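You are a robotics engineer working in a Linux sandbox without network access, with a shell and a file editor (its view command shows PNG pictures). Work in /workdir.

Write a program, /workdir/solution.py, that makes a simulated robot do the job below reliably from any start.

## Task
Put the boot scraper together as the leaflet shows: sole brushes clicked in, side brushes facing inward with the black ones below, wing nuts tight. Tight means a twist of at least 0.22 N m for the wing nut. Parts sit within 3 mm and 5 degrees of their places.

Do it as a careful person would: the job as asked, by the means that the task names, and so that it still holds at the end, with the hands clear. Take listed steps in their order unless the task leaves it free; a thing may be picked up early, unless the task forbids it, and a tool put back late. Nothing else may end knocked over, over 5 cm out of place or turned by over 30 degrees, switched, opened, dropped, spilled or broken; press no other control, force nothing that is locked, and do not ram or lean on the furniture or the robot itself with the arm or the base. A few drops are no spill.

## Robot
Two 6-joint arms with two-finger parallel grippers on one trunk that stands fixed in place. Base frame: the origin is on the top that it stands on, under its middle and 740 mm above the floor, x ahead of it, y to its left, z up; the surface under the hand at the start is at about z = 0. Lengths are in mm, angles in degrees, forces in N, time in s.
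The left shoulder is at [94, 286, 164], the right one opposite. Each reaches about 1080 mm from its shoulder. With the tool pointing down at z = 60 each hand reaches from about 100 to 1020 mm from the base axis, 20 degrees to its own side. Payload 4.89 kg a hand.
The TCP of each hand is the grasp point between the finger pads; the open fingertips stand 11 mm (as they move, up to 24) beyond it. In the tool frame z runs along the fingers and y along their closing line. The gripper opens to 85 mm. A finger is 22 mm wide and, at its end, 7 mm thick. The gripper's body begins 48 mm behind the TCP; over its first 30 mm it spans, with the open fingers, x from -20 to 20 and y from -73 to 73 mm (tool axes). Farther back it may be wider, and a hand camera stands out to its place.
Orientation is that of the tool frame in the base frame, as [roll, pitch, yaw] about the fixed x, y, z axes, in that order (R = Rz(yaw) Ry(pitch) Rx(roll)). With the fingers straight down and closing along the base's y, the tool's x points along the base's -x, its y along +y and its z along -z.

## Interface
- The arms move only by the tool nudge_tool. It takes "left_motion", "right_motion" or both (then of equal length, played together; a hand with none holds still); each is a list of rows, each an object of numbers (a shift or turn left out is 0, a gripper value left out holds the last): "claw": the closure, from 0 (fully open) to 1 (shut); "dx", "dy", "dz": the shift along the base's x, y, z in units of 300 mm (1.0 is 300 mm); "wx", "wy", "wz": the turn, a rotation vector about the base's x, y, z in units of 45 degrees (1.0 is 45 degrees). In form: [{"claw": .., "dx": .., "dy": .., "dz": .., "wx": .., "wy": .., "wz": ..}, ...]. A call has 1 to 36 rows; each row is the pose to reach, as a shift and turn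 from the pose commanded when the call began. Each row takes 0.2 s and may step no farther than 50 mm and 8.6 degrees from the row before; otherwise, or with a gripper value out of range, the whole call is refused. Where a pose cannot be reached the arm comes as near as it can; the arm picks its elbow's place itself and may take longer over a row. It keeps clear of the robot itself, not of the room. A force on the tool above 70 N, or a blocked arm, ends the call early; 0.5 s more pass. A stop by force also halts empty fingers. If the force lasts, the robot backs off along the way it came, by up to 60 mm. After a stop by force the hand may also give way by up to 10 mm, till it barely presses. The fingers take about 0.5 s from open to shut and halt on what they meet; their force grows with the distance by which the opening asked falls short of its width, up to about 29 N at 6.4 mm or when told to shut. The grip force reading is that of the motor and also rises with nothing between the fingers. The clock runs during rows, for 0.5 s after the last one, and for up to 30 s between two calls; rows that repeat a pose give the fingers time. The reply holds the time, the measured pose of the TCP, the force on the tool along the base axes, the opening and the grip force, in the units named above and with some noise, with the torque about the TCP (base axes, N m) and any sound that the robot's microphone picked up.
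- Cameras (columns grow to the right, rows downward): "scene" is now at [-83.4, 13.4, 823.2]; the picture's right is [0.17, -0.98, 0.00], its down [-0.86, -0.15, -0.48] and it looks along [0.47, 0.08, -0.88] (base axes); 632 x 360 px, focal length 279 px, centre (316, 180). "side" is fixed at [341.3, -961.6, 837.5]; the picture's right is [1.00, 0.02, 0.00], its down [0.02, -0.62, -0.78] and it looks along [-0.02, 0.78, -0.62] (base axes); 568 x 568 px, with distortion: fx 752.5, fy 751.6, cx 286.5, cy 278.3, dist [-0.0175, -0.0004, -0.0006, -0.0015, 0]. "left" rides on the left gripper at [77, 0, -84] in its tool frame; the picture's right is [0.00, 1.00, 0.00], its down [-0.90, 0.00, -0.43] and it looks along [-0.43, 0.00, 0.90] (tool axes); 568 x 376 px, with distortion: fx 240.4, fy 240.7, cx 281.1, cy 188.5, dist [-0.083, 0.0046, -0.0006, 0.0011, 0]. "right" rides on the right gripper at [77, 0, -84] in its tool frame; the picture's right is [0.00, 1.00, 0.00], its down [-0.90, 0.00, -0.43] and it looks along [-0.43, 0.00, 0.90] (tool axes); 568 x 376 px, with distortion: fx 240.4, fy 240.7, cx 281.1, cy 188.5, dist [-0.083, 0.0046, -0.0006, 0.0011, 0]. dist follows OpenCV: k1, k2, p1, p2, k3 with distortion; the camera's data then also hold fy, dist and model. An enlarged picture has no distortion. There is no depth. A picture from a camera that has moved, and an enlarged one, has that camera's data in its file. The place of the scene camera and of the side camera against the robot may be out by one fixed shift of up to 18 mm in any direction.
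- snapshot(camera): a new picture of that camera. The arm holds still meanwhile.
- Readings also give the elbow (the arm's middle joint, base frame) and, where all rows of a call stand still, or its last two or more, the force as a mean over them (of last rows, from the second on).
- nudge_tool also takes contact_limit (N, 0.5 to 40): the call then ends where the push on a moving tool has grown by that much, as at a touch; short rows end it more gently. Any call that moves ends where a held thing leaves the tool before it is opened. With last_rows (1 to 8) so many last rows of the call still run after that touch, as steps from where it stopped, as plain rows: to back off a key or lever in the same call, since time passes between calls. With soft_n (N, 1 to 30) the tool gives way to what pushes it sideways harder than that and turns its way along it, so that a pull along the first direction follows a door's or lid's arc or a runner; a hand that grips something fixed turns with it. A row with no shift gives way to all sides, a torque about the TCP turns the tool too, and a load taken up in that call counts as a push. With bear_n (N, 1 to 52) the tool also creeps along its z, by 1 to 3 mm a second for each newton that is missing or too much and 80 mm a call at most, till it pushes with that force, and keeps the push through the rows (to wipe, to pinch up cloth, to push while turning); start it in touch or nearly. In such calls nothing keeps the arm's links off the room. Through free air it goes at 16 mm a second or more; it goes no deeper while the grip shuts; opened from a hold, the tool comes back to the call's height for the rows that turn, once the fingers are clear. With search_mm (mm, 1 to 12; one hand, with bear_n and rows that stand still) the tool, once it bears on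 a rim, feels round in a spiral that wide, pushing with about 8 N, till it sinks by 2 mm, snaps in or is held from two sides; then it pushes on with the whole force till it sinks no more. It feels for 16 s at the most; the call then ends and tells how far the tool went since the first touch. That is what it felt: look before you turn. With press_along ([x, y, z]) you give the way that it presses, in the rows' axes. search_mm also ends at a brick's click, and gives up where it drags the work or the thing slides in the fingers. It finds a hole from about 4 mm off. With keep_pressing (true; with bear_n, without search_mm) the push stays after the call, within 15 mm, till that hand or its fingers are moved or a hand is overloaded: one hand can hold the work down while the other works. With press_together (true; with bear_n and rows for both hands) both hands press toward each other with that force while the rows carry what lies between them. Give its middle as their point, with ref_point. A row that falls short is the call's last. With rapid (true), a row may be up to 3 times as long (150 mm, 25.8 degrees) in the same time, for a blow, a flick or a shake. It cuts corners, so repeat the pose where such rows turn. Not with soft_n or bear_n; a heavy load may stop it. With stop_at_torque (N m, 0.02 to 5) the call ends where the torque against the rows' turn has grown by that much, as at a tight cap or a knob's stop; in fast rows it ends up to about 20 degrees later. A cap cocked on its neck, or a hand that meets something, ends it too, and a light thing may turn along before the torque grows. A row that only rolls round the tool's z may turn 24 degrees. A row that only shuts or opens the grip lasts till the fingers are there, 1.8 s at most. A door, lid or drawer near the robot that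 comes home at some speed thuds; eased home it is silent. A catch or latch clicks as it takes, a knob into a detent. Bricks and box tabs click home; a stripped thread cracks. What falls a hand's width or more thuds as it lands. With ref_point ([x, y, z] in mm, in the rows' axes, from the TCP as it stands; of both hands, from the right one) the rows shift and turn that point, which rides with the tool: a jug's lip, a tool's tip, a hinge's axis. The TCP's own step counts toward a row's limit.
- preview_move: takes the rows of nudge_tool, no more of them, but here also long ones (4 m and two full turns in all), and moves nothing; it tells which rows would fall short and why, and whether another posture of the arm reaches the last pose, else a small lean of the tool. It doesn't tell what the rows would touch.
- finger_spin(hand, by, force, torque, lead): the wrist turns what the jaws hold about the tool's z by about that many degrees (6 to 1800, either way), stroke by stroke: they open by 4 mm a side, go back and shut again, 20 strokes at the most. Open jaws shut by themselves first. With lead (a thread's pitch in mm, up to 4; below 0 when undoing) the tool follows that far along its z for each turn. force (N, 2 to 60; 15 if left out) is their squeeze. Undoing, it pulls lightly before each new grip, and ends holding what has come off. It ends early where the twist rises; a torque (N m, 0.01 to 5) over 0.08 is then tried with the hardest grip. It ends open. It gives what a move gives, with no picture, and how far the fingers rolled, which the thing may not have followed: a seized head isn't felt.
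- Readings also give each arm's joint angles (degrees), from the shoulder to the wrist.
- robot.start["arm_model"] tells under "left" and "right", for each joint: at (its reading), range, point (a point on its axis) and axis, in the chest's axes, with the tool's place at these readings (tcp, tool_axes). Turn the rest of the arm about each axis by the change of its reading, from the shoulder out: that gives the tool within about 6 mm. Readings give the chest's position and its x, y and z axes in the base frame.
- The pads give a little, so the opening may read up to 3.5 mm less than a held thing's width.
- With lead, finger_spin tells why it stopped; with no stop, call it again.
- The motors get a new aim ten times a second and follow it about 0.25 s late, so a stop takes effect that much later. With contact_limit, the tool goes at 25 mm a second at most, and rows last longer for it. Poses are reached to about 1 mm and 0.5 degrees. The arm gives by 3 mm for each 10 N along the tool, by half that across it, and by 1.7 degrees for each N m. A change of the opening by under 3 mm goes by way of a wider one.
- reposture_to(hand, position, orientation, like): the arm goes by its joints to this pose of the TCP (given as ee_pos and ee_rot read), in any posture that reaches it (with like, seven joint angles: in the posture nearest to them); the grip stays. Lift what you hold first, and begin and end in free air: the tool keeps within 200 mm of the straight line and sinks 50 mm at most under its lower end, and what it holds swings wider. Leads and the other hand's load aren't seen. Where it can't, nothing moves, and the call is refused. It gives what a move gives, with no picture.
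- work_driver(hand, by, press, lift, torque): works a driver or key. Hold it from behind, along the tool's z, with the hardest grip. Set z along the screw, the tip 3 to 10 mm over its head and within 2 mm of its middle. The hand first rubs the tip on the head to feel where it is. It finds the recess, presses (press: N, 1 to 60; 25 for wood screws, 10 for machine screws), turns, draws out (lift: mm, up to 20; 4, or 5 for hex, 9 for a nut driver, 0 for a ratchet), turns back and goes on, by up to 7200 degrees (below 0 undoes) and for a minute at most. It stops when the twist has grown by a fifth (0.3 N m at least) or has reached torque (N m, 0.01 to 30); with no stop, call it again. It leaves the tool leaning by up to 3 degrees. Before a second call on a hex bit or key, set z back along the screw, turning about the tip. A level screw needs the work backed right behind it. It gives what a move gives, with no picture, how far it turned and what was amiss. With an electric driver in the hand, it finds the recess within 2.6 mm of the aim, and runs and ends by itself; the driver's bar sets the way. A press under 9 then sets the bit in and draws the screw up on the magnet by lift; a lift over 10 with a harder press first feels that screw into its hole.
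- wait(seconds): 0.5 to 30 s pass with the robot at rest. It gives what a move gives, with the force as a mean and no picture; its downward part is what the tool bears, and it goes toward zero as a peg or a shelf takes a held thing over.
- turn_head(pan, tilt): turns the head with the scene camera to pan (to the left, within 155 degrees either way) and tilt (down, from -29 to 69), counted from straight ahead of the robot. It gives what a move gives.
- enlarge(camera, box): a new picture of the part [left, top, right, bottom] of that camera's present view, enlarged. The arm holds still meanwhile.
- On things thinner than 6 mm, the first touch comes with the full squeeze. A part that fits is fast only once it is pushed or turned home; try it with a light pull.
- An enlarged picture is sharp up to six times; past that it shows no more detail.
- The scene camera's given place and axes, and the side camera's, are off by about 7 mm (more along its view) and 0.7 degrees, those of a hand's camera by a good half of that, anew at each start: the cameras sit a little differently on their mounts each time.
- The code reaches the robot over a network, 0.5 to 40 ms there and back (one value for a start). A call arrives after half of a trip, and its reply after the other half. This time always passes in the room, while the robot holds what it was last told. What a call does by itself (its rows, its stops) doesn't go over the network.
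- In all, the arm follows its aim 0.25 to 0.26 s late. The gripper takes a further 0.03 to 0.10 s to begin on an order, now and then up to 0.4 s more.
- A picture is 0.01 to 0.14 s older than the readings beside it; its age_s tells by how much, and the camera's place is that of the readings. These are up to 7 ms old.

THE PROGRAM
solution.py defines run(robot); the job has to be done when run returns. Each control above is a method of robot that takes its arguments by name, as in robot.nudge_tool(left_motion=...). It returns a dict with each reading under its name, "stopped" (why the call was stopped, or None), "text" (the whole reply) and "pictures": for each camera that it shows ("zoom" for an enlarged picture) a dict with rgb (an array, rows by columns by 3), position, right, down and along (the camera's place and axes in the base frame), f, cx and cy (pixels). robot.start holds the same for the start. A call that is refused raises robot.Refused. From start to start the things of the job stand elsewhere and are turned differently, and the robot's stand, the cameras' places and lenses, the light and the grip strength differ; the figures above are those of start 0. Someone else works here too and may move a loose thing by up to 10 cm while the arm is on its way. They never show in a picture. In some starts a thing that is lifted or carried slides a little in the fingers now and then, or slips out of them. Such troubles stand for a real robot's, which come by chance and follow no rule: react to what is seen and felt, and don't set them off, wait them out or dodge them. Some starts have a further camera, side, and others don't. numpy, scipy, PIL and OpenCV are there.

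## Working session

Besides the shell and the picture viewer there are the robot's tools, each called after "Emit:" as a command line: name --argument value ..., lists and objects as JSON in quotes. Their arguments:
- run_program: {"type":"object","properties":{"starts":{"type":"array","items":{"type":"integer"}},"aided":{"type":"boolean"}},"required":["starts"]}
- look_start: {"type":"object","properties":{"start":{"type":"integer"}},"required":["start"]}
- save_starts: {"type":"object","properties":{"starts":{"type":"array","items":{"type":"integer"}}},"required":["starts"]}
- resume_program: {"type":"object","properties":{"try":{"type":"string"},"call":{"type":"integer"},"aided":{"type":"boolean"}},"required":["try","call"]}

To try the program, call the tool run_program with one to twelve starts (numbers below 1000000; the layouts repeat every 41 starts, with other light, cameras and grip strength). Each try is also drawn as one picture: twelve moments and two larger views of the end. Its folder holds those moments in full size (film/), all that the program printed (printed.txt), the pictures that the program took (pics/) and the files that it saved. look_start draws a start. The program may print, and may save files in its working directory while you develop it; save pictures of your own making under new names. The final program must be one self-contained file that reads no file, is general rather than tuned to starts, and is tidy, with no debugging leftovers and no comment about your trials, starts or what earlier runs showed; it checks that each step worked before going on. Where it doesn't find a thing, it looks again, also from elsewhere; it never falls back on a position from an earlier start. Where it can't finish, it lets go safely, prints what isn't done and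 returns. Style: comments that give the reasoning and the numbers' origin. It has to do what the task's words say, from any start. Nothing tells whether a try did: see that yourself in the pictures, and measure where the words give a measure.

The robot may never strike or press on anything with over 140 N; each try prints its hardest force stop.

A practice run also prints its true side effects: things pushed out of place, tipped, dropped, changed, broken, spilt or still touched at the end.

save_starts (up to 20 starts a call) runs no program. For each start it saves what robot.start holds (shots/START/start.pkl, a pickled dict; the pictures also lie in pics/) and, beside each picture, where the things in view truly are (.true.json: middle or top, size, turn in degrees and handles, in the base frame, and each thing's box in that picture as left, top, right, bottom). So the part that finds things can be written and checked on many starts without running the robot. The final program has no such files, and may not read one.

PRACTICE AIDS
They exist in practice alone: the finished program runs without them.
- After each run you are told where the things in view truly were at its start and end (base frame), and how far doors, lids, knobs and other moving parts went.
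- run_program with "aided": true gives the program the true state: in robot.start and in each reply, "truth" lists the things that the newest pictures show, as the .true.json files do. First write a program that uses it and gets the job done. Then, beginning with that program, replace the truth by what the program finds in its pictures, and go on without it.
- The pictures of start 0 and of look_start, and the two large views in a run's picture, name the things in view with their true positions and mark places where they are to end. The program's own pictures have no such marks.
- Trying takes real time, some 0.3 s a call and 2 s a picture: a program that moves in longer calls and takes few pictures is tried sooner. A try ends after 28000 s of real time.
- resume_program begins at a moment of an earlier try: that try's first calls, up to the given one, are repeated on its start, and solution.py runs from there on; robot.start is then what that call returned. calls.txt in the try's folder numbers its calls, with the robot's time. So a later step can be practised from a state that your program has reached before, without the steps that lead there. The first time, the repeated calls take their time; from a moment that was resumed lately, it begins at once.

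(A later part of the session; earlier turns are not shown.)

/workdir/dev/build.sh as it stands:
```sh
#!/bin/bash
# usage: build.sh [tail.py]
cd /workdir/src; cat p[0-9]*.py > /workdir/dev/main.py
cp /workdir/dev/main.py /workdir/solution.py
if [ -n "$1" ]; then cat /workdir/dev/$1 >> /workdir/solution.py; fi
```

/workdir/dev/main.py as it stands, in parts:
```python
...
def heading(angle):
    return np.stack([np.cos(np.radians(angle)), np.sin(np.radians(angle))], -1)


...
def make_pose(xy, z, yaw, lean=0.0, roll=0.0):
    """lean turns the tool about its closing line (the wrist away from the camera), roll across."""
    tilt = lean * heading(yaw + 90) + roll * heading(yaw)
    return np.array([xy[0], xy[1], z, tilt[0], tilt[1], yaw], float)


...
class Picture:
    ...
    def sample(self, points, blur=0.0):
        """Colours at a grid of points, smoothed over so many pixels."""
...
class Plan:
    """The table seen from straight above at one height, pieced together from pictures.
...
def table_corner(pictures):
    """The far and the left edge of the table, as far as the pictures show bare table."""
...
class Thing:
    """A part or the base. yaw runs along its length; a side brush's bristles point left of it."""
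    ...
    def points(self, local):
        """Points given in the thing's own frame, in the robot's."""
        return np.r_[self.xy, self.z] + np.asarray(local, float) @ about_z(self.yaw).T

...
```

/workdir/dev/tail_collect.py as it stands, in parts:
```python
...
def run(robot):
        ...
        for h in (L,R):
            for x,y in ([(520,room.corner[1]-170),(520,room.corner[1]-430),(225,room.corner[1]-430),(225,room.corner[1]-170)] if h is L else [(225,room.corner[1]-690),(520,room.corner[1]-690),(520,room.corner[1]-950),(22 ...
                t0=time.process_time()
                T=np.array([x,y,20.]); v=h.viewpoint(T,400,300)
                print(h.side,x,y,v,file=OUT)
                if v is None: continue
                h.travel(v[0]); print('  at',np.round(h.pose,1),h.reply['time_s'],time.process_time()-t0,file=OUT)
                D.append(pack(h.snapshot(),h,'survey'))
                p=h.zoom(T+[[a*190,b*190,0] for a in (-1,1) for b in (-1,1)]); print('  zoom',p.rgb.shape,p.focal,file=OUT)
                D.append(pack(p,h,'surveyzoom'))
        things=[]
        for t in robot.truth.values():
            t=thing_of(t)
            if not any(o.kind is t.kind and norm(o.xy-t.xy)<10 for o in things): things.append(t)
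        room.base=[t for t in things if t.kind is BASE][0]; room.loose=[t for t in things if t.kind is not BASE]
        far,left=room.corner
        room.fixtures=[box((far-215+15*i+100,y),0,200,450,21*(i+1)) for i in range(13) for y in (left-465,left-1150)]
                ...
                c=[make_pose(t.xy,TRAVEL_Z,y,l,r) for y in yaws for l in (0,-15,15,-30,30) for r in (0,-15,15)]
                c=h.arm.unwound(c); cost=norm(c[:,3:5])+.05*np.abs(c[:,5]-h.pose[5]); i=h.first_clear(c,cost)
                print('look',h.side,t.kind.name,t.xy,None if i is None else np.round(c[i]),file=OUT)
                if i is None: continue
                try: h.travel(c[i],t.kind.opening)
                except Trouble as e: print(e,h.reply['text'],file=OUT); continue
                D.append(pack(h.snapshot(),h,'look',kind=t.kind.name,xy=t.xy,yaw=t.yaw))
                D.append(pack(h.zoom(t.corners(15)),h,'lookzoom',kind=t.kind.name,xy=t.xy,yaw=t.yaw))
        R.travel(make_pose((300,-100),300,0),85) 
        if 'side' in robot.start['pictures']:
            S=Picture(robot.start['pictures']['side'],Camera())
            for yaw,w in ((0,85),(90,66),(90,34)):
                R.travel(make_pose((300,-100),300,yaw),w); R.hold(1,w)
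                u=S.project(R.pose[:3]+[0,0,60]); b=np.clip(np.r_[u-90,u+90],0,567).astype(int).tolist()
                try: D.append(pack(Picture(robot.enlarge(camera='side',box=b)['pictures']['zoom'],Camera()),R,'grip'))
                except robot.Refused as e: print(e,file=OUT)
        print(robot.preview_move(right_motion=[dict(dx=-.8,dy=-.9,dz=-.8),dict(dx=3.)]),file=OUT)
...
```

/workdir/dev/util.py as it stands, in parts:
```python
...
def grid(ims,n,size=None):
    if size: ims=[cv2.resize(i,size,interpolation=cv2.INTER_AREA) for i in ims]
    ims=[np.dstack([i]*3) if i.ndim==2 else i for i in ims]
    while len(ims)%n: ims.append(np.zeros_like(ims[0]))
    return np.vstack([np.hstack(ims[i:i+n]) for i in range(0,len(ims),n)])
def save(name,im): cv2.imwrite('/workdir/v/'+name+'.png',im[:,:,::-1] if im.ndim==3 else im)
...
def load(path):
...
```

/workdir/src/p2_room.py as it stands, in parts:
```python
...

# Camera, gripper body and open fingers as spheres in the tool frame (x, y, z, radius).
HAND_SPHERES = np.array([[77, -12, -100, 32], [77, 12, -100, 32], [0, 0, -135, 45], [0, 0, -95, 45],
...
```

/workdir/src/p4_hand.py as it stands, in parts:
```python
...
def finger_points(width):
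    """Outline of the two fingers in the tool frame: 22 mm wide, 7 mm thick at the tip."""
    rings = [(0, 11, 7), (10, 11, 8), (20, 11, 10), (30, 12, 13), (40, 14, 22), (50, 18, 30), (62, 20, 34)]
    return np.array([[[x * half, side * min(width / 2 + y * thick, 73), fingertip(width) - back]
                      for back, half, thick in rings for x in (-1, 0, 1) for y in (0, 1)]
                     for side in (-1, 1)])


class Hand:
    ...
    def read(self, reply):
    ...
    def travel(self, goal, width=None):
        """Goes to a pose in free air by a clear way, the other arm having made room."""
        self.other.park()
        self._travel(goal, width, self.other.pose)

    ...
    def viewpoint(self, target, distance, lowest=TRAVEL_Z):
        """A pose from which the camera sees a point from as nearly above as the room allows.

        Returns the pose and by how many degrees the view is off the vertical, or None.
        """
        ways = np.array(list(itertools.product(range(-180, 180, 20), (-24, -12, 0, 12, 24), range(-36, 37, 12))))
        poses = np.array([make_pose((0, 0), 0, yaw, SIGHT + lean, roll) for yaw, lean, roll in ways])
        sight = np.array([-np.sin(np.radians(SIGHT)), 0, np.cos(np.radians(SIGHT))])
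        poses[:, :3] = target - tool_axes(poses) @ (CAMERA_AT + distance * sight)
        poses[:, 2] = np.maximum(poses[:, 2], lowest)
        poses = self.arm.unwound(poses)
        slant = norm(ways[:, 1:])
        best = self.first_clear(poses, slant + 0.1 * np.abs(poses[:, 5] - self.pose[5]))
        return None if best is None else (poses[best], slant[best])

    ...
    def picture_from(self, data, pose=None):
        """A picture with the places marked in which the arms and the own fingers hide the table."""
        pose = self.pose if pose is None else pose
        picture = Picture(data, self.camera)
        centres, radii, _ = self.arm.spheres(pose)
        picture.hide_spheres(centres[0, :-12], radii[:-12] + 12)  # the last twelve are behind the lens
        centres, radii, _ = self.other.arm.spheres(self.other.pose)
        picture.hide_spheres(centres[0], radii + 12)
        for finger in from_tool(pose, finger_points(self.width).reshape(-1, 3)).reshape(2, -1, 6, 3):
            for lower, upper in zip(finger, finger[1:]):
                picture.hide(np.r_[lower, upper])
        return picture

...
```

View /workdir/v/a.png

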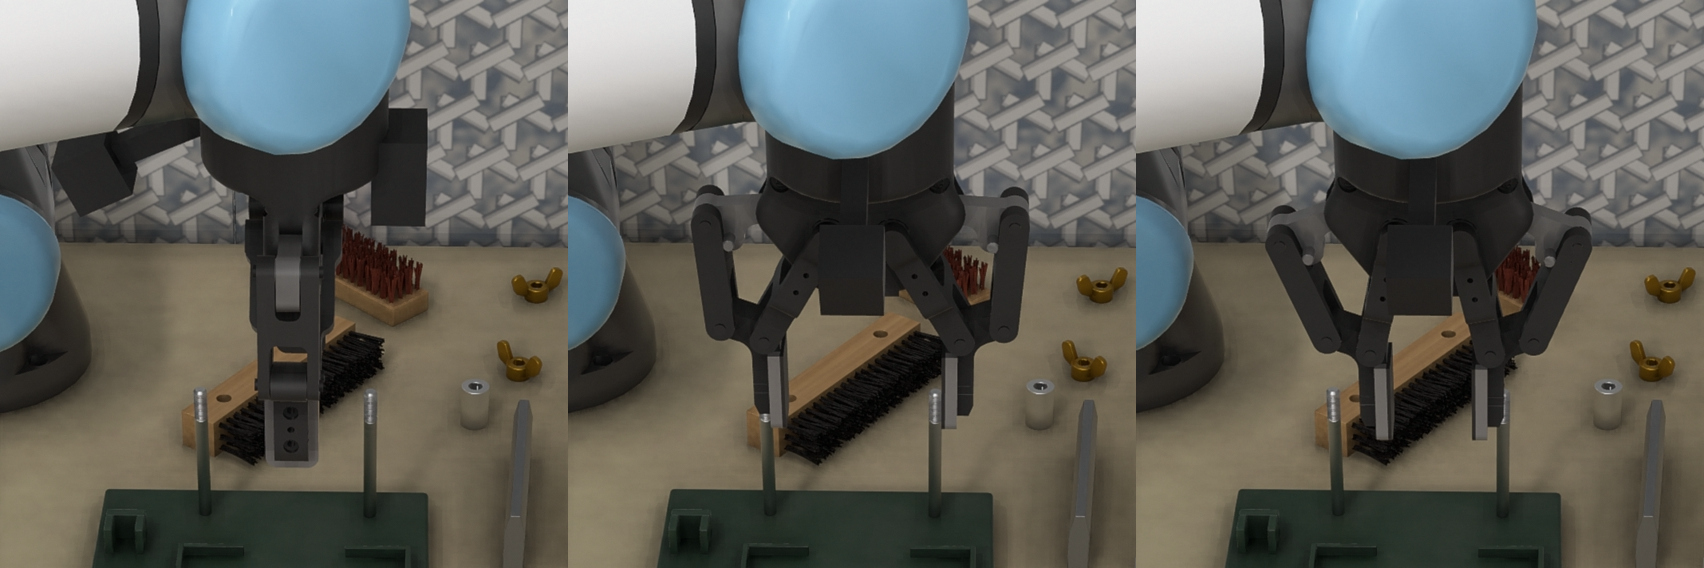

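```bash
cd /workdir/src
python - <<'E'
s=open('p2_room.py').read()
a=s.index('# Camera, gripper body'); b=s.index('CAMERA_AT')
s=s[:a]+'''# Camera, the box opposite it, body, knuckles and fingers as spheres in the tool frame (x, y, z, radius).
HAND_SPHERES = np.array([[82, 0, -107, 27], [-45, 0, -108, 30], [0, 0, -135, 45], [0, 0, -95, 45],
                         [0, -52, -85, 24], [0, 52, -85, 24], [0, -48, -42, 24], [0, 48, -42, 24],
                         [0, -28, 5, 20], [0, 28, 5, 20]], float)
'''+s[b:]
open('p2_room.py','w').write(s)
s=open('p4_hand.py').read()
s=s.replace("rings = [(0, 11, 7), (10, 11, 8), (20, 11, 10), (30, 12, 13), (40, 14, 22), (50, 18, 30), (62, 20, 34)]","rings = [(0, 11, 7), (6, 11, 12.5), (20, 11, 13.5), (33, 12, 17), (42, 14, 32), (62, 20, 36)]")
s=s.replace("centres[0, :-12], radii[:-12] + 12)  # the last twelve are behind the lens","centres[0, :-13], radii[:-13] + 12)  # the last 13 are the hand itself")
open('p4_hand.py','w').write(s)
s=open('../dev/tail_collect.py').read()
s=s.replace("T+[[a*190,b*190,0] for a in (-1,1) for b in (-1,1)]","T+np.c_[190*heading(np.arange(0,360,20)),np.zeros(18)]")
a=s.index("        R.travel(make_pose((300,-100),300,0),85)"); b=s.index("    finally")
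s=s[:a]+s[b:]
open('../dev/tail_collect.py','w').write(s)
E
/workdir/dev/build.sh tail_collect.py; cp /workdir/runs/012_start0/data.pkl /workdir/data/look0.pkl; cp /workdir/runs/012_start18/data.pkl /workdir/data/look18.pkl
```

```text
(no output)
```

Emit:
run_program --starts '[1,2,3,4,5,6,7,9,12,14,16,17]' --aided true

```text
start 1: the program ran to its end; ended at 85 s after 111 calls; force stops 0; side effects: none; picture: runs/013_start1/film.png
truly, at the start (base frame, mm): scraper base middle [279.0, 276.0, 50.0], turned -95.0 degrees; scraper bar middle [475.0, 301.0, 21.0], turned -64.0 degrees; stiff side brush middle [328.0, 457.0, 13.0], turned -85.0 degrees; soft side brush middle [327.0, 545.0, 13.0], turned -83.0 degrees; stiff side brush middle [265.0, 24.0, 13.0], turned 89.0 degrees; soft side brush middle [316.0, 104.0, 13.0], turned 90.0 degrees; spacer sleeve middle [497.0, 422.0, 14.0], turned -148.0 degrees; spacer sleeve middle [346.0, 667.0, 14.0], turned 152.0 degrees; spacer sleeve middle [517.0, -100.0, 14.0], turned -175.0 degrees; spacer sleeve middle [460.0, 70.0, 14.0], turned -38.0 degrees; sole brush middle [302.0, -57.0, 18.0], turned -86.0 degrees; wing nut middle [474.0, 471.0, 10.0], turned -33.0 degrees; wing nut middle [498.0, 552.0, 10.0], turned 26.0 degrees; wing nut middle [405.0, 6.0, 10.0], turned -101.0 degrees; wing nut middle [419.0, -54.0, 10.0], turned 145.0 degrees; leaflet middle [629.0, 280.0, 133.0], turned -90.0 degrees
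truly, at the end (base frame, mm): scraper base middle [279.0, 276.0, 50.0], turned -95.0 degrees; scraper bar middle [475.0, 301.0, 21.0], turned -64.0 degrees; stiff side brush middle [328.0, 457.0, 13.0], turned -85.0 degrees; soft side brush middle [327.0, 545.0, 13.0], turned -83.0 degrees; stiff side brush middle [265.0, 24.0, 13.0], turned 89.0 degrees; soft side brush middle [316.0, 104.0, 13.0], turned 90.0 degrees; spacer sleeve middle [497.0, 422.0, 14.0], turned -148.0 degrees; spacer sleeve middle [346.0, 667.0, 14.0], turned 152.0 degrees; spacer sleeve middle [517.0, -100.0, 14.0], turned -175.0 degrees; spacer sleeve middle [460.0, 70.0, 14.0], turned -38.0 degrees; sole brush middle [144.0, 613.0, 18.0], turned -33.0 degrees; sole brush middle [302.0, -57.0, 18.0], turned -86.0 degrees; wing nut middle [474.0, 471.0, 10.0], turned -33.0 degrees; wing nut middle [498.0, 552.0, 10.0], turned 26.0 degrees; wing nut middle [405.0, 6.0, 10.0], turned -101.0 degrees; wing nut middle [419.0, -54.0, 10.0], turned 145.0 degrees

start 2: the program ran to its end; ended at 90 s after 115 calls; force stops 0; side effects: none; picture: runs/013_start2/film.png
truly, at the start (base frame, mm): scraper base middle [316.0, 83.0, 50.0], turned -89.0 degrees; scraper bar middle [484.0, 16.0, 21.0], turned -93.0 degrees; stiff side brush middle [362.0, 257.0, 13.0], turned -84.0 degrees; soft side brush middle [419.0, 384.0, 13.0], turned 83.0 degrees; stiff side brush middle [336.0, -169.0, 13.0], turned 90.0 degrees; soft side brush middle [325.0, -98.0, 13.0], turned 90.0 degrees; spacer sleeve middle [615.0, 374.0, 14.0], turned 40.0 degrees; spacer sleeve middle [611.0, 451.0, 14.0], turned 27.0 degrees; spacer sleeve middle [581.0, -172.0, 14.0], turned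 74.0 degrees; spacer sleeve middle [462.0, -98.0, 14.0], turned -1.0 degrees; sole brush middle [248.0, 438.0, 18.0], turned -41.0 degrees; sole brush middle [364.0, -263.0, 18.0], turned -79.0 degrees; wing nut middle [467.0, 156.0, 10.0], turned 128.0 degrees; wing nut middle [341.0, 487.0, 10.0], turned -101.0 degrees; wing nut middle [547.0, -285.0, 10.0], turned -6.0 degrees; wing nut middle [500.0, -237.0, 10.0], turned -44.0 degrees
truly, at the end (base frame, mm): scraper base middle [316.0, 83.0, 50.0], turned -89.0 degrees; scraper bar middle [484.0, 16.0, 21.0], turned -93.0 degrees; stiff side brush middle [362.0, 257.0, 13.0], turned -84.0 degrees; soft side brush middle [419.0, 384.0, 13.0], turned 83.0 degrees; stiff side brush middle [336.0, -169.0, 13.0], turned 90.0 degrees; soft side brush middle [325.0, -98.0, 13.0], turned 90.0 degrees; spacer sleeve middle [615.0, 374.0, 14.0], turned 40.0 degrees; spacer sleeve middle [611.0, 451.0, 14.0], turned 27.0 degrees; spacer sleeve middle [581.0, -172.0, 14.0], turned 74.0 degrees; spacer sleeve middle [462.0, -98.0, 14.0], turned -1.0 degrees; sole brush middle [248.0, 438.0, 18.0], turned -41.0 degrees; sole brush middle [364.0, -263.0, 18.0], turned -79.0 degrees; wing nut middle [467.0, 156.0, 10.0], turned 128.0 degrees; wing nut middle [341.0, 487.0, 10.0], turned -101.0 degrees; wing nut middle [547.0, -285.0, 10.0], turned -6.0 degrees; wing nut middle [500.0, -237.0, 10.0], turned -44.0 degrees

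start 3: the program ran to its end; ended at 94 s after 113 calls; force stops 0; side effects: none; picture: runs/013_start3/film.png
truly, at the start (base frame, mm): scraper base middle [309.0, 378.0, 50.0], turned -88.0 degrees; scraper bar middle [463.0, 461.0, 21.0], turned -72.0 degrees; stiff side brush middle [275.0, 558.0, 13.0], turned -92.0 degrees; soft side brush middle [364.0, 650.0, 13.0], turned -101.0 degrees; stiff side brush middle [383.0, 103.0, 13.0], turned -91.0 degrees; soft side brush middle [228.0, 185.0, 13.0], turned 85.0 degrees; spacer sleeve middle [255.0, 781.0, 14.0], turned 41.0 degrees; spacer sleeve middle [232.0, 717.0, 14.0], turned 131.0 degrees; spacer sleeve middle [361.0, 163.0, 14.0], turned 44.0 degrees; spacer sleeve middle [506.0, 94.0, 14.0], turned -9.0 degrees; sole brush middle [423.0, 776.0, 18.0], turned -68.0 degrees; sole brush middle [347.0, 29.0, 18.0], turned -101.0 degrees; wing nut middle [494.0, 581.0, 10.0], turned -108.0 degrees; wing nut middle [123.0, 612.0, 10.0], turned -24.0 degrees; wing nut middle [400.0, 214.0, 10.0], turned 106.0 degrees; wing nut middle [634.0, 100.0, 10.0], turned -83.0 degrees
truly, at the end (base frame, mm): scraper base middle [309.0, 378.0, 50.0], turned -88.0 degrees; scraper bar middle [463.0, 461.0, 21.0], turned -72.0 degrees; stiff side brush middle [275.0, 558.0, 13.0], turned -92.0 degrees; soft side brush middle [364.0, 650.0, 13.0], turned -101.0 degrees; stiff side brush middle [383.0, 103.0, 13.0], turned -91.0 degrees; soft side brush middle [228.0, 185.0, 13.0], turned 85.0 degrees; spacer sleeve middle [255.0, 781.0, 14.0], turned 41.0 degrees; spacer sleeve middle [232.0, 717.0, 14.0], turned 131.0 degrees; spacer sleeve middle [361.0, 163.0, 14.0], turned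 44.0 degrees; spacer sleeve middle [506.0, 94.0, 14.0], turned -9.0 degrees; sole brush middle [423.0, 776.0, 18.0], turned -68.0 degrees; sole brush middle [347.0, 29.0, 18.0], turned -101.0 degrees; wing nut middle [494.0, 581.0, 10.0], turned -108.0 degrees; wing nut middle [123.0, 612.0, 10.0], turned -24.0 degrees; wing nut middle [400.0, 214.0, 10.0], turned 106.0 degrees; wing nut middle [634.0, 100.0, 10.0], turned -83.0 degrees

start 4: the program ran to its end; ended at 87 s after 113 calls; force stops 0; side effects: none; picture: runs/013_start4/film.png
truly, at the start (base frame, mm): scraper base middle [325.0, 280.0, 50.0], turned -90.0 degrees; scraper bar middle [468.0, 175.0, 21.0], turned 102.0 degrees; stiff side brush middle [296.0, 494.0, 13.0], turned 87.0 degrees; soft side brush middle [340.0, 577.0, 13.0], turned -94.0 degrees; stiff side brush middle [100.0, 138.0, 13.0], turned -72.0 degrees; soft side brush middle [325.0, 79.0, 13.0], turned 105.0 degrees; spacer sleeve middle [612.0, 530.0, 14.0], turned -18.0 degrees; spacer sleeve middle [202.0, 569.0, 14.0], turned -156.0 degrees; spacer sleeve middle [397.0, 3.0, 14.0], turned 125.0 degrees; spacer sleeve middle [451.0, 36.0, 14.0], turned -72.0 degrees; sole brush middle [412.0, 683.0, 18.0], turned 78.0 degrees; sole brush middle [366.0, -64.0, 18.0], turned -96.0 degrees; wing nut middle [459.0, 435.0, 10.0], turned -72.0 degrees; wing nut middle [466.0, 557.0, 10.0], turned -37.0 degrees; wing nut middle [560.0, 27.0, 10.0], turned 52.0 degrees; wing nut middle [617.0, -30.0, 10.0], turned -87.0 degrees
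truly, at the end (base frame, mm): scraper base middle [325.0, 280.0, 50.0], turned -90.0 degrees; scraper bar middle [468.0, 175.0, 21.0], turned 102.0 degrees; stiff side brush middle [296.0, 494.0, 13.0], turned 87.0 degrees; soft side brush middle [340.0, 577.0, 13.0], turned -94.0 degrees; stiff side brush middle [100.0, 138.0, 13.0], turned -72.0 degrees; soft side brush middle [325.0, 79.0, 13.0], turned 105.0 degrees; spacer sleeve middle [612.0, 530.0, 14.0], turned -18.0 degrees; spacer sleeve middle [202.0, 569.0, 14.0], turned -156.0 degrees; spacer sleeve middle [397.0, 3.0, 14.0], turned 125.0 degrees; spacer sleeve middle [451.0, 36.0, 14.0], turned -72.0 degrees; sole brush middle [412.0, 683.0, 18.0], turned 78.0 degrees; sole brush middle [366.0, -64.0, 18.0], turned -96.0 degrees; wing nut middle [459.0, 435.0, 10.0], turned -72.0 degrees; wing nut middle [466.0, 557.0, 10.0], turned -37.0 degrees; wing nut middle [560.0, 27.0, 10.0], turned 52.0 degrees; wing nut middle [617.0, -30.0, 10.0], turned -87.0 degrees

start 5: the program ran to its end; ended at 90 s after 115 calls; force stops 0; side effects: none; picture: runs/013_start5/film.png
truly, at the start (base frame, mm): scraper base middle [354.0, 284.0, 50.0], turned -90.0 degrees; scraper bar middle [570.0, 591.0, 21.0], turned -7.0 degrees; stiff side brush middle [349.0, 454.0, 13.0], turned -86.0 degrees; soft side brush middle [387.0, 543.0, 13.0], turned -84.0 degrees; stiff side brush middle [233.0, 14.0, 13.0], turned -101.0 degrees; soft side brush middle [334.0, 107.0, 13.0], turned 95.0 degrees; spacer sleeve middle [355.0, 664.0, 14.0], turned 173.0 degrees; spacer sleeve middle [221.0, 694.0, 14.0], turned 126.0 degrees; spacer sleeve middle [497.0, 329.0, 14.0], turned 2.0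 degrees; spacer sleeve middle [430.0, -38.0, 14.0], turned -84.0 degrees; sole brush middle [208.0, 559.0, 18.0], turned -96.0 degrees; sole brush middle [290.0, -81.0, 18.0], turned -87.0 degrees; wing nut middle [493.0, 261.0, 10.0], turned -177.0 degrees; wing nut middle [570.0, 658.0, 10.0], turned 24.0 degrees; wing nut middle [486.0, 32.0, 10.0], turned 147.0 degrees; wing nut middle [553.0, 0.0, 10.0], turned -112.0 degrees
truly, at the end (base frame, mm): scraper base middle [354.0, 284.0, 50.0], turned -90.0 degrees; scraper bar middle [570.0, 591.0, 21.0], turned -7.0 degrees; stiff side brush middle [349.0, 454.0, 13.0], turned -86.0 degrees; soft side brush middle [387.0, 543.0, 13.0], turned -84.0 degrees; stiff side brush middle [233.0, 14.0, 13.0], turned -101.0 degrees; soft side brush middle [334.0, 107.0, 13.0], turned 95.0 degrees; spacer sleeve middle [355.0, 664.0, 14.0], turned 173.0 degrees; spacer sleeve middle [221.0, 694.0, 14.0], turned 126.0 degrees; spacer sleeve middle [497.0, 329.0, 14.0], turned 2.0 degrees; spacer sleeve middle [430.0, -38.0, 14.0], turned -84.0 degrees; sole brush middle [208.0, 559.0, 18.0], turned -96.0 degrees; sole brush middle [290.0, -81.0, 18.0], turned -87.0 degrees; wing nut middle [493.0, 261.0, 10.0], turned -177.0 degrees; wing nut middle [570.0, 658.0, 10.0], turned 24.0 degrees; wing nut middle [486.0, 32.0, 10.0], turned 147.0 degrees; wing nut middle [553.0, 0.0, 10.0], turned -112.0 degrees

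start 6: the program ran to its end; ended at 82 s after 116 calls; force stops 0; side effects: none; picture: runs/013_start6/film.png
truly, at the start (base frame, mm): scraper base middle [297.0, 68.0, 50.0], turned -90.0 degrees; scraper bar middle [461.0, 168.0, 21.0], turned 78.0 degrees; stiff side brush middle [289.0, 262.0, 13.0], turned -98.0 degrees; soft side brush middle [240.0, 358.0, 13.0], turned -89.0 degrees; stiff side brush middle [289.0, -190.0, 13.0], turned -87.0 degrees; soft side brush middle [300.0, -112.0, 13.0], turned 89.0 degrees; spacer sleeve middle [401.0, 304.0, 14.0], turned -144.0 degrees; spacer sleeve middle [232.0, 421.0, 14.0], turned -100.0 degrees; spacer sleeve middle [489.0, -96.0, 14.0], turned -63.0 degrees; spacer sleeve middle [347.0, -281.0, 14.0], turned -54.0 degrees; sole brush middle [390.0, 433.0, 18.0], turned -81.0 degrees; sole brush middle [238.0, -279.0, 18.0], turned -98.0 degrees; wing nut middle [418.0, 362.0, 10.0], turned -65.0 degrees; wing nut middle [556.0, 364.0, 10.0], turned -12.0 degrees; wing nut middle [412.0, -229.0, 10.0], turned -44.0 degrees; wing nut middle [444.0, -167.0, 10.0], turned 175.0 degrees
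truly, at the end (base frame, mm): scraper base middle [297.0, 68.0, 50.0], turned -90.0 degrees; scraper bar middle [461.0, 168.0, 21.0], turned 78.0 degrees; stiff side brush middle [289.0, 262.0, 13.0], turned -98.0 degrees; soft side brush middle [240.0, 358.0, 13.0], turned -89.0 degrees; stiff side brush middle [289.0, -190.0, 13.0], turned -87.0 degrees; soft side brush middle [300.0, -112.0, 13.0], turned 89.0 degrees; spacer sleeve middle [401.0, 304.0, 14.0], turned -144.0 degrees; spacer sleeve middle [232.0, 421.0, 14.0], turned -100.0 degrees; spacer sleeve middle [489.0, -96.0, 14.0], turned -63.0 degrees; spacer sleeve middle [347.0, -281.0, 14.0], turned -54.0 degrees; sole brush middle [390.0, 433.0, 18.0], turned -81.0 degrees; sole brush middle [238.0, -279.0, 18.0], turned -98.0 degrees; wing nut middle [418.0, 362.0, 10.0], turned -65.0 degrees; wing nut middle [556.0, 364.0, 10.0], turned -12.0 degrees; wing nut middle [412.0, -229.0, 10.0], turned -44.0 degrees; wing nut middle [444.0, -167.0, 10.0], turned 175.0 degrees

start 7: the program ran to its end; ended at 88 s after 117 calls; force stops 0; side effects: none; picture: runs/013_start7/film.png
truly, at the start (base frame, mm): scraper base middle [242.0, 85.0, 50.0], turned -15.0 degrees; scraper bar middle [452.0, 87.0, 21.0], turned 74.0 degrees; stiff side brush middle [300.0, 262.0, 13.0], turned -93.0 degrees; soft side brush middle [302.0, 344.0, 13.0], turned -95.0 degrees; stiff side brush middle [326.0, -195.0, 13.0], turned 93.0 degrees; soft side brush middle [282.0, -115.0, 13.0], turned 91.0 degrees; spacer sleeve middle [414.0, 276.0, 14.0], turned -134.0 degrees; spacer sleeve middle [493.0, 305.0, 14.0], turned 57.0 degrees; spacer sleeve middle [498.0, -38.0, 14.0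], turned -19.0 degrees; spacer sleeve middle [667.0, -200.0, 14.0], turned 138.0 degrees; sole brush middle [312.0, 411.0, 18.0], turned -90.0 degrees; sole brush middle [249.0, -290.0, 18.0], turned -91.0 degrees; wing nut middle [395.0, 489.0, 10.0], turned 104.0 degrees; wing nut middle [584.0, 397.0, 10.0], turned 147.0 degrees; wing nut middle [538.0, -177.0, 10.0], turned -22.0 degrees; wing nut middle [484.0, -281.0, 10.0], turned -41.0 degrees
truly, at the end (base frame, mm): scraper base middle [242.0, 85.0, 50.0], turned -15.0 degrees; scraper bar middle [452.0, 87.0, 21.0], turned 74.0 degrees; stiff side brush middle [300.0, 262.0, 13.0], turned -93.0 degrees; soft side brush middle [302.0, 344.0, 13.0], turned -95.0 degrees; stiff side brush middle [326.0, -195.0, 13.0], turned 93.0 degrees; soft side brush middle [282.0, -115.0, 13.0], turned 91.0 degrees; spacer sleeve middle [414.0, 276.0, 14.0], turned -134.0 degrees; spacer sleeve middle [493.0, 305.0, 14.0], turned 57.0 degrees; spacer sleeve middle [498.0, -38.0, 14.0], turned -19.0 degrees; spacer sleeve middle [667.0, -200.0, 14.0], turned 138.0 degrees; sole brush middle [312.0, 411.0, 18.0], turned -90.0 degrees; sole brush middle [249.0, -290.0, 18.0], turned -91.0 degrees; wing nut middle [395.0, 489.0, 10.0], turned 104.0 degrees; wing nut middle [584.0, 397.0, 10.0], turned 147.0 degrees; wing nut middle [538.0, -177.0, 10.0], turned -22.0 degrees; wing nut middle [484.0, -281.0, 10.0], turned -41.0 degrees

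start 9: the program ran to its end; ended at 84 s after 114 calls; force stops 0; side effects: none; picture: runs/013_start9/film.png
truly, at the start (base frame, mm): scraper base middle [260.0, 125.0, 50.0], turned -89.0 degrees; scraper bar middle [388.0, 175.0, 21.0], turned -92.0 degrees; stiff side brush middle [269.0, 333.0, 13.0], turned -86.0 degrees; soft side brush middle [280.0, 457.0, 13.0], turned -119.0 degrees; stiff side brush middle [286.0, -128.0, 13.0], turned 92.0 degrees; soft side brush middle [242.0, -49.0, 13.0], turned 96.0 degrees; spacer sleeve middle [448.0, 154.0, 14.0], turned -115.0 degrees; spacer sleeve middle [443.0, 98.0, 14.0], turned -65.0 degrees; spacer sleeve middle [562.0, -198.0, 14.0], turned -161.0 degrees; spacer sleeve middle [543.0, -152.0, 14.0], turned -104.0 degrees; sole brush middle [549.0, 467.0, 18.0], turned -63.0 degrees; sole brush middle [298.0, -235.0, 18.0], turned -90.0 degrees; wing nut middle [396.0, 492.0, 10.0], turned 130.0 degrees; wing nut middle [393.0, 312.0, 10.0], turned 72.0 degrees; wing nut middle [441.0, 46.0, 10.0], turned -80.0 degrees; wing nut middle [361.0, -63.0, 10.0], turned -127.0 degrees
truly, at the end (base frame, mm): scraper base middle [260.0, 125.0, 50.0], turned -89.0 degrees; scraper bar middle [388.0, 175.0, 21.0], turned -92.0 degrees; stiff side brush middle [269.0, 333.0, 13.0], turned -86.0 degrees; soft side brush middle [280.0, 457.0, 13.0], turned -119.0 degrees; stiff side brush middle [286.0, -128.0, 13.0], turned 92.0 degrees; soft side brush middle [242.0, -49.0, 13.0], turned 96.0 degrees; spacer sleeve middle [448.0, 154.0, 14.0], turned -115.0 degrees; spacer sleeve middle [443.0, 98.0, 14.0], turned -65.0 degrees; spacer sleeve middle [562.0, -198.0, 14.0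], turned -161.0 degrees; spacer sleeve middle [543.0, -152.0, 14.0], turned -104.0 degrees; sole brush middle [549.0, 467.0, 18.0], turned -63.0 degrees; sole brush middle [298.0, -235.0, 18.0], turned -90.0 degrees; wing nut middle [396.0, 492.0, 10.0], turned 130.0 degrees; wing nut middle [393.0, 312.0, 10.0], turned 72.0 degrees; wing nut middle [441.0, 46.0, 10.0], turned -80.0 degrees; wing nut middle [361.0, -63.0, 10.0], turned -127.0 degrees

start 12: the program ran to its end; ended at 89 s after 109 calls; force stops 0; side effects: none; picture: runs/013_start12/film.png
truly, at the start (base frame, mm): scraper base middle [302.0, 278.0, 50.0], turned -91.0 degrees; scraper bar middle [477.0, 243.0, 21.0], turned 103.0 degrees; stiff side brush middle [317.0, 472.0, 13.0], turned -89.0 degrees; soft side brush middle [323.0, 544.0, 13.0], turned -90.0 degrees; stiff side brush middle [322.0, 16.0, 13.0], turned 87.0 degrees; soft side brush middle [276.0, 101.0, 13.0], turned 92.0 degrees; spacer sleeve middle [386.0, 677.0, 14.0], turned -46.0 degrees; spacer sleeve middle [607.0, 527.0, 14.0], turned -129.0 degrees; spacer sleeve middle [433.0, 120.0, 14.0], turned -176.0 degrees; spacer sleeve middle [519.0, -5.0, 14.0], turned 133.0 degrees; sole brush middle [366.0, 616.0, 18.0], turned -101.0 degrees; sole brush middle [312.0, -86.0, 18.0], turned -94.0 degrees; wing nut middle [253.0, 696.0, 10.0], turned -96.0 degrees; wing nut middle [521.0, 622.0, 10.0], turned 8.0 degrees; wing nut middle [615.0, 8.0, 10.0], turned -172.0 degrees; wing nut middle [449.0, -61.0, 10.0], turned 81.0 degrees
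truly, at the end (base frame, mm): scraper base middle [302.0, 278.0, 50.0], turned -91.0 degrees; scraper bar middle [477.0, 243.0, 21.0], turned 103.0 degrees; stiff side brush middle [317.0, 472.0, 13.0], turned -89.0 degrees; soft side brush middle [323.0, 544.0, 13.0], turned -90.0 degrees; stiff side brush middle [322.0, 16.0, 13.0], turned 87.0 degrees; soft side brush middle [276.0, 101.0, 13.0], turned 92.0 degrees; spacer sleeve middle [386.0, 677.0, 14.0], turned -46.0 degrees; spacer sleeve middle [433.0, 120.0, 14.0], turned -176.0 degrees; spacer sleeve middle [519.0, -5.0, 14.0], turned 133.0 degrees; sole brush middle [366.0, 616.0, 18.0], turned -101.0 degrees; sole brush middle [312.0, -86.0, 18.0], turned -94.0 degrees; wing nut middle [253.0, 696.0, 10.0], turned -96.0 degrees; wing nut middle [521.0, 622.0, 10.0], turned 8.0 degrees; wing nut middle [615.0, 8.0, 10.0], turned -172.0 degrees; wing nut middle [449.0, -61.0, 10.0], turned 81.0 degrees

start 14: the program ran to its end; ended at 82 s after 117 calls; force stops 0; side effects: none; picture: runs/013_start14/film.png
truly, at the start (base frame, mm): scraper base middle [250.0, 89.0, 50.0], turned -1.0 degrees; scraper bar middle [464.0, 301.0, 21.0], turned 108.0 degrees; stiff side brush middle [338.0, 245.0, 13.0], turned -85.0 degrees; soft side brush middle [274.0, 351.0, 13.0], turned -91.0 degrees; stiff side brush middle [325.0, -181.0, 13.0], turned 90.0 degrees; soft side brush middle [282.0, -83.0, 13.0], turned 77.0 degrees; spacer sleeve middle [394.0, -81.0, 14.0], turned 87.0 degrees; spacer sleeve middle [590.0, 348.0, 14.0], turned -26.0 degrees; spacer sleeve middle [474.0, -189.0, 14.0], turned -126.0 degrees; spacer sleeve middle [293.0, -299.0, 14.0], turned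 -30.0 degrees; sole brush middle [265.0, 467.0, 18.0], turned 116.0 degrees; sole brush middle [568.0, -253.0, 18.0], turned -79.0 degrees; wing nut middle [452.0, 176.0, 10.0], turned -54.0 degrees; wing nut middle [468.0, 42.0, 10.0], turned 164.0 degrees; wing nut middle [470.0, -123.0, 10.0], turned 105.0 degrees; wing nut middle [432.0, -283.0, 10.0], turned -130.0 degrees
truly, at the end (base frame, mm): scraper base middle [250.0, 89.0, 50.0], turned -1.0 degrees; scraper bar middle [464.0, 301.0, 21.0], turned 108.0 degrees; stiff side brush middle [338.0, 245.0, 13.0], turned -85.0 degrees; soft side brush middle [274.0, 351.0, 13.0], turned -91.0 degrees; stiff side brush middle [325.0, -181.0, 13.0], turned 90.0 degrees; soft side brush middle [282.0, -83.0, 13.0], turned 77.0 degrees; spacer sleeve middle [394.0, -81.0, 14.0], turned 87.0 degrees; spacer sleeve middle [590.0, 348.0, 14.0], turned -26.0 degrees; spacer sleeve middle [474.0, -189.0, 14.0], turned -126.0 degrees; spacer sleeve middle [293.0, -299.0, 14.0], turned -30.0 degrees; sole brush middle [265.0, 467.0, 18.0], turned 116.0 degrees; sole brush middle [568.0, -253.0, 18.0], turned -79.0 degrees; wing nut middle [452.0, 176.0, 10.0], turned -54.0 degrees; wing nut middle [468.0, 42.0, 10.0], turned 164.0 degrees; wing nut middle [470.0, -123.0, 10.0], turned 105.0 degrees; wing nut middle [432.0, -283.0, 10.0], turned -130.0 degrees

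start 16: the program ran to its end; ended at 88 s after 111 calls; force stops 0; side effects: none; picture: runs/013_start16/film.png
truly, at the start (base frame, mm): scraper base middle [299.0, 174.0, 50.0], turned 172.0 degrees; scraper bar middle [470.0, 154.0, 21.0], turned -92.0 degrees; stiff side brush middle [290.0, 348.0, 13.0], turned -81.0 degrees; soft side brush middle [298.0, 431.0, 13.0], turned 91.0 degrees; stiff side brush middle [322.0, -79.0, 13.0], turned 93.0 degrees; soft side brush middle [270.0, 5.0, 13.0], turned 96.0 degrees; spacer sleeve middle [453.0, 328.0, 14.0], turned -58.0 degrees; spacer sleeve middle [367.0, 604.0, 14.0], turned 27.0 degrees; spacer sleeve middle [502.0, -160.0, 14.0], turned 82.0 degrees; spacer sleeve middle [482.0, -85.0, 14.0], turned -110.0 degrees; sole brush middle [251.0, 553.0, 18.0], turned 40.0 degrees; sole brush middle [310.0, -165.0, 18.0], turned 90.0 degrees; wing nut middle [473.0, 470.0, 10.0], turned 55.0 degrees; wing nut middle [570.0, 493.0, 10.0], turned -115.0 degrees; wing nut middle [615.0, -108.0, 10.0], turned 5.0 degrees; wing nut middle [428.0, -9.0, 10.0], turned -146.0 degrees
truly, at the end (base frame, mm): scraper base middle [299.0, 174.0, 50.0], turned 172.0 degrees; scraper bar middle [470.0, 154.0, 21.0], turned -92.0 degrees; stiff side brush middle [290.0, 348.0, 13.0], turned -81.0 degrees; soft side brush middle [298.0, 431.0, 13.0], turned 91.0 degrees; stiff side brush middle [322.0, -79.0, 13.0], turned 93.0 degrees; soft side brush middle [270.0, 5.0, 13.0], turned 96.0 degrees; spacer sleeve middle [453.0, 328.0, 14.0], turned -58.0 degrees; spacer sleeve middle [367.0, 604.0, 14.0], turned 27.0 degrees; spacer sleeve middle [502.0, -160.0, 14.0], turned 82.0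 degrees; spacer sleeve middle [482.0, -85.0, 14.0], turned -110.0 degrees; sole brush middle [251.0, 553.0, 18.0], turned 40.0 degrees; sole brush middle [310.0, -165.0, 18.0], turned 90.0 degrees; wing nut middle [473.0, 470.0, 10.0], turned 55.0 degrees; wing nut middle [570.0, 493.0, 10.0], turned -115.0 degrees; wing nut middle [615.0, -108.0, 10.0], turned 5.0 degrees; wing nut middle [428.0, -9.0, 10.0], turned -146.0 degrees

start 17: the program ran to its end; ended at 89 s after 118 calls; force stops 0; side effects: none; picture: runs/013_start17/film.png
truly, at the start (base frame, mm): scraper base middle [303.0, 83.0, 50.0], turned -88.0 degrees; scraper bar middle [430.0, 172.0, 21.0], turned -91.0 degrees; stiff side brush middle [313.0, 269.0, 13.0], turned -90.0 degrees; soft side brush middle [293.0, 388.0, 13.0], turned -85.0 degrees; stiff side brush middle [164.0, -131.0, 13.0], turned -92.0 degrees; soft side brush middle [359.0, -124.0, 13.0], turned 122.0 degrees; spacer sleeve middle [275.0, 449.0, 14.0], turned 108.0 degrees; spacer sleeve middle [478.0, 170.0, 14.0], turned 150.0 degrees; spacer sleeve middle [447.0, -27.0, 14.0], turned 1.0 degrees; spacer sleeve middle [559.0, -171.0, 14.0], turned 78.0 degrees; sole brush middle [611.0, 413.0, 18.0], turned 34.0 degrees; sole brush middle [425.0, -263.0, 18.0], turned -72.0 degrees; wing nut middle [370.0, 465.0, 10.0], turned 79.0 degrees; wing nut middle [487.0, 343.0, 10.0], turned -179.0 degrees; wing nut middle [221.0, -320.0, 10.0], turned 53.0 degrees; wing nut middle [621.0, -260.0, 10.0], turned -138.0 degrees
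truly, at the end (base frame, mm): scraper base middle [303.0, 83.0, 50.0], turned -88.0 degrees; scraper bar middle [430.0, 172.0, 21.0], turned -91.0 degrees; stiff side brush middle [313.0, 269.0, 13.0], turned -90.0 degrees; soft side brush middle [293.0, 388.0, 13.0], turned -85.0 degrees; stiff side brush middle [164.0, -131.0, 13.0], turned -92.0 degrees; soft side brush middle [359.0, -124.0, 13.0], turned 122.0 degrees; spacer sleeve middle [275.0, 449.0, 14.0], turned 108.0 degrees; spacer sleeve middle [478.0, 170.0, 14.0], turned 150.0 degrees; spacer sleeve middle [447.0, -27.0, 14.0], turned 1.0 degrees; spacer sleeve middle [559.0, -171.0, 14.0], turned 78.0 degrees; sole brush middle [611.0, 413.0, 18.0], turned 34.0 degrees; sole brush middle [425.0, -263.0, 18.0], turned -72.0 degrees; wing nut middle [370.0, 465.0, 10.0], turned 79.0 degrees; wing nut middle [487.0, 343.0, 10.0], turned -179.0 degrees; wing nut middle [221.0, -320.0, 10.0], turned 53.0 degrees; wing nut middle [621.0, -260.0, 10.0], turned -138.0 degrees
```

```bash
cd /workdir; for s in 1 2 3 4 5 6 7 9 12 14 16 17; do cp runs/013_start$s/data.pkl data/look$s.pkl; echo == $s; grep -E "None|cpu|held|clear" runs/013_start$s/log.txt | cut -c1-200; done
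```

```text
== 1
no clear way for the left arm time_s: 82.4
cpu 6.736115075
== 2
cpu 5.264898592
== 3
cal right 100 None
cpu 5.448619175
== 4
look left sole brush [412. 683.] None
cpu 5.442072394
== 5
cpu 5.154366301
== 6
cpu 5.111710912
== 7
look right sleeve [ 667. -200.] None
cpu 5.383877551
== 9
cpu 5.289335315
== 12
look right wing nut [615.   8.] None
look left wing nut [253. 696.] None
cpu 5.096092511
== 14
look left sole brush [265. 467.] None
cpu 5.094889504
== 16
look right wing nut [ 615. -108.] None
look left sleeve [367. 604.] None
cpu 5.016810045
== 17
cpu 5.251859013
```

```bash
cd /workdir/dev; cat > t4.py <<'E'
from util import *
import main as M, time
ims=[]
for s in (1,4,7,14,17,18):
    P,T,c=load(f'../data/look{s}.pkl')
    S=[p for p in P if p.meta['tag'] in('survey','surveyzoom')]
    t=time.time(); corner=M.table_corner([p for p in S if p.meta['tag']=='survey']); 
    pl=M.Plan(S,(20,corner[1]-1120),(corner[0]//2*2+20,corner[1]+20),20,2.0); print(s,corner,M.table_corner(P[:2]),time.time()-t)
    v=pl.tint
    im=np.exp(np.dstack([v[...,0]+v[...,2],v[...,2],v[...,1]+v[...,2]]))*150*pl.seen[...,None]
    ims.append(cv2.resize(np.clip(im,0,255).astype(np.uint8),(368,570)).transpose(1,0,2)[::-1,::-1])
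save('a',cv2.resize(grid(ims,2),None,fx=1.4,fy=1.4))
E
python t4.py
```

```text
1 [736. 744.] [736. 744.] 2.0161383152008057
4 [736. 740.] [736. 740.] 1.9718449115753174
7 [732. 536.] [732.    534.072] 1.916797161102295
14 [732. 540.] [732. 536.] 2.0562736988067627
17 [732. 536.] [740.    532.792] 2.0003387928009033
18 [740. 848.] [756. 848.] 2.1853814125061035
```

View /workdir/v/a.png

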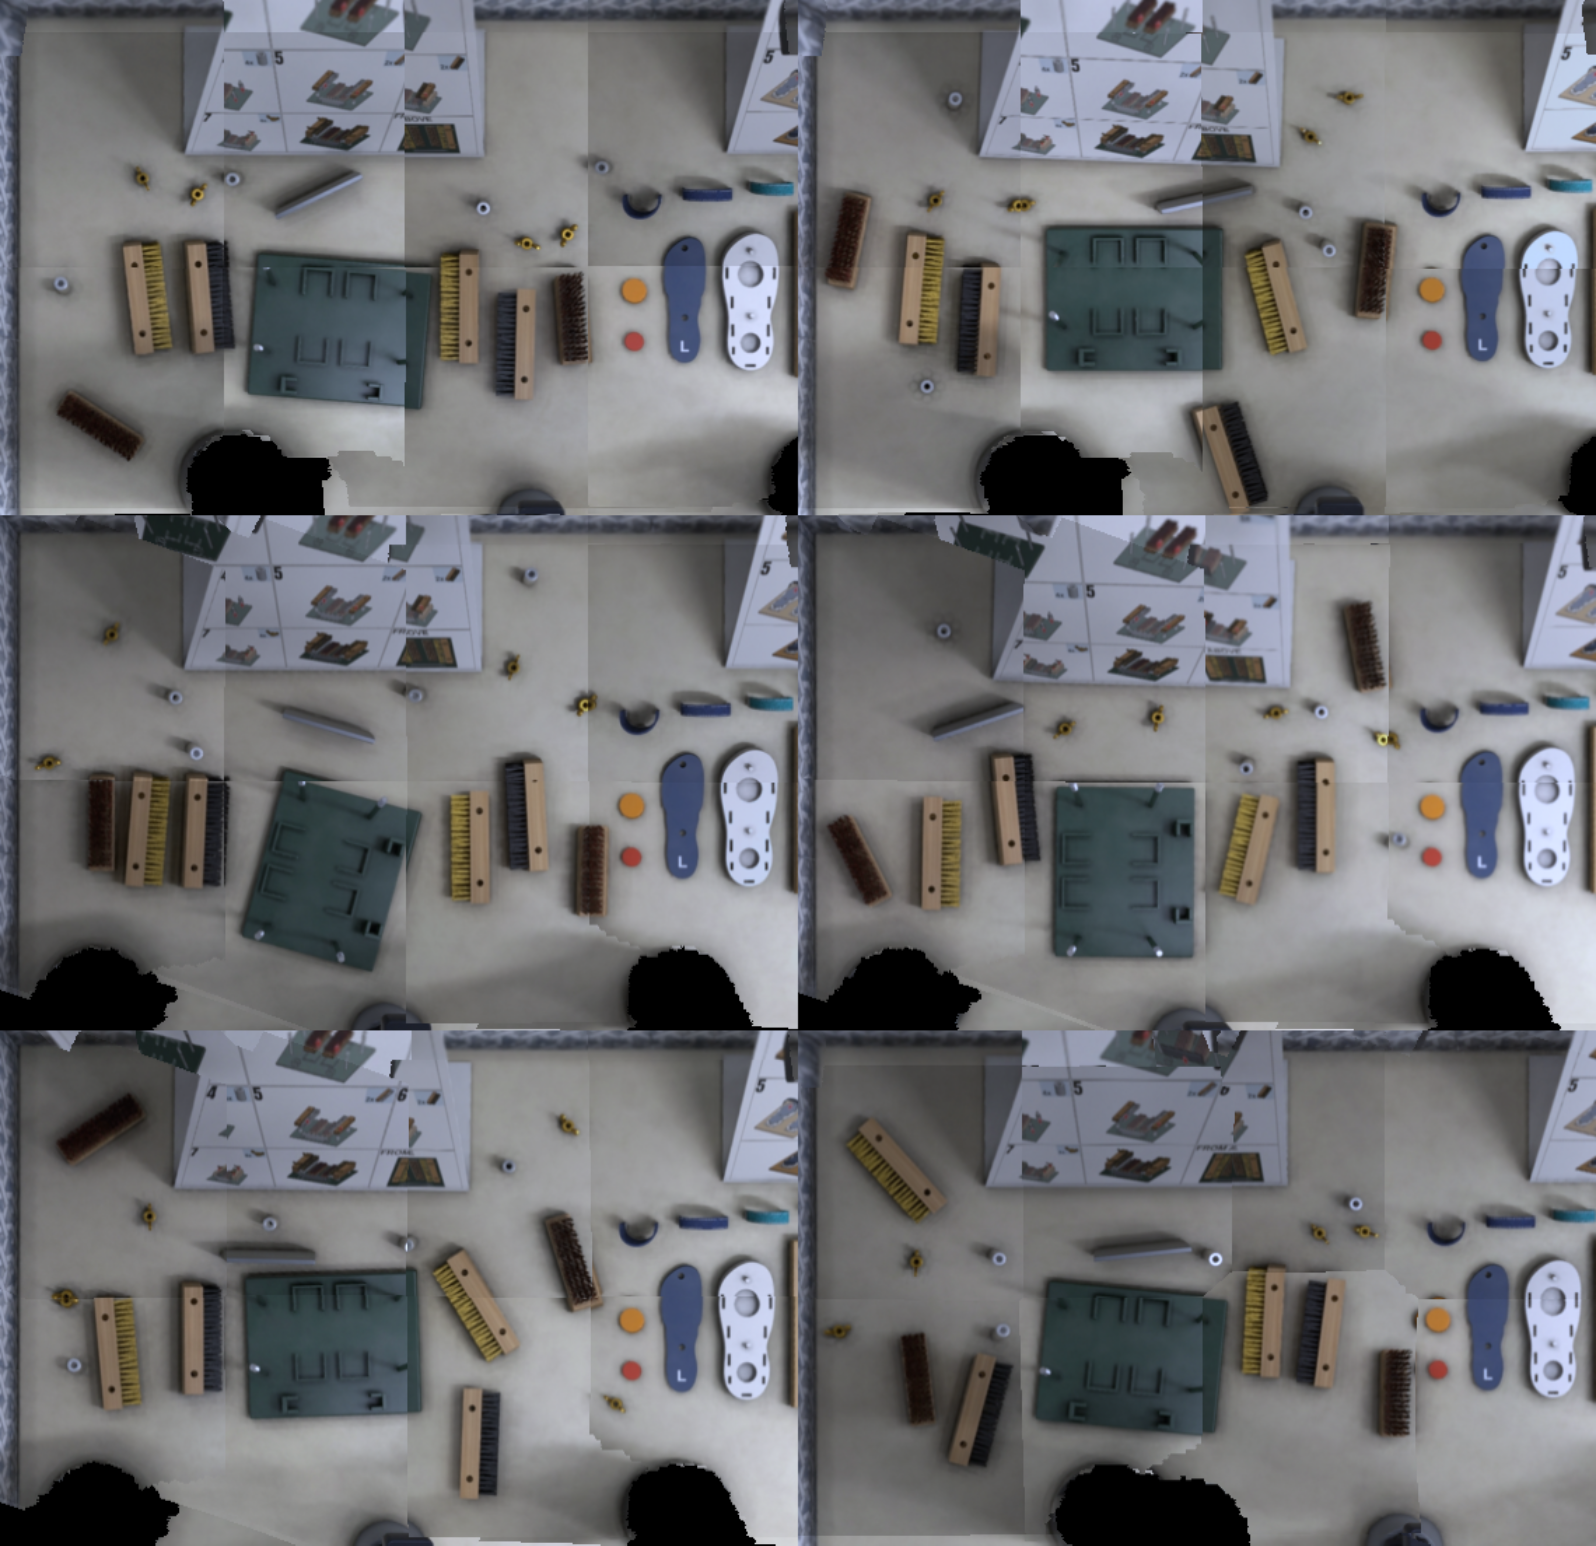

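```bash
cd /workdir/dev; cat > t5.py <<'E'
from util import *
import main as M, time,sys
ims={}
for s in (0,1,2,3,4,5,6,7,9,12,14,16,17,18):
    P,T,c=load(f'../data/look{s}.pkl')
    for p in P:
        if p.meta['tag']=='lookzoom':
            k=p.meta['kind']; kind=[x for x in M.KIT if x.name==k][0]
            t=M.Thing(kind,p.meta['xy'],p.meta['yaw'])
            if kind in (M.SLEEVE,M.NUT): xs=np.arange(-27,27,.3); ys=xs
            else: xs=np.arange(-90,90,.45); ys=np.arange(-36,36,.45)
            g=np.stack(np.meshgrid(xs,ys,[{'sleeve':28,'wing nut':11,'sole brush':16,'scraper bar':42}.get(k,26)]),-1)[:,:,0]
            im=p.sample(t.points(g)); im=np.clip(im*150/np.exp(p.camera.table_tint[2]),0,255).astype(np.uint8)
            ims.setdefault(k,[]).append(im)
save('a',np.vstack([grid(ims['sleeve'][::2][:27],9),grid(ims['wing nut'][::2][:27],9)]))
save('b',np.vstack([grid(ims['sole brush'][::2][:12],4),grid(ims['scraper bar'][:12],4),grid(ims['black side brush'][::6][:4],4),grid(ims['yellow side brush'][::6][:4],4)]))
E
python t5.py
```

```text
(no output)
```

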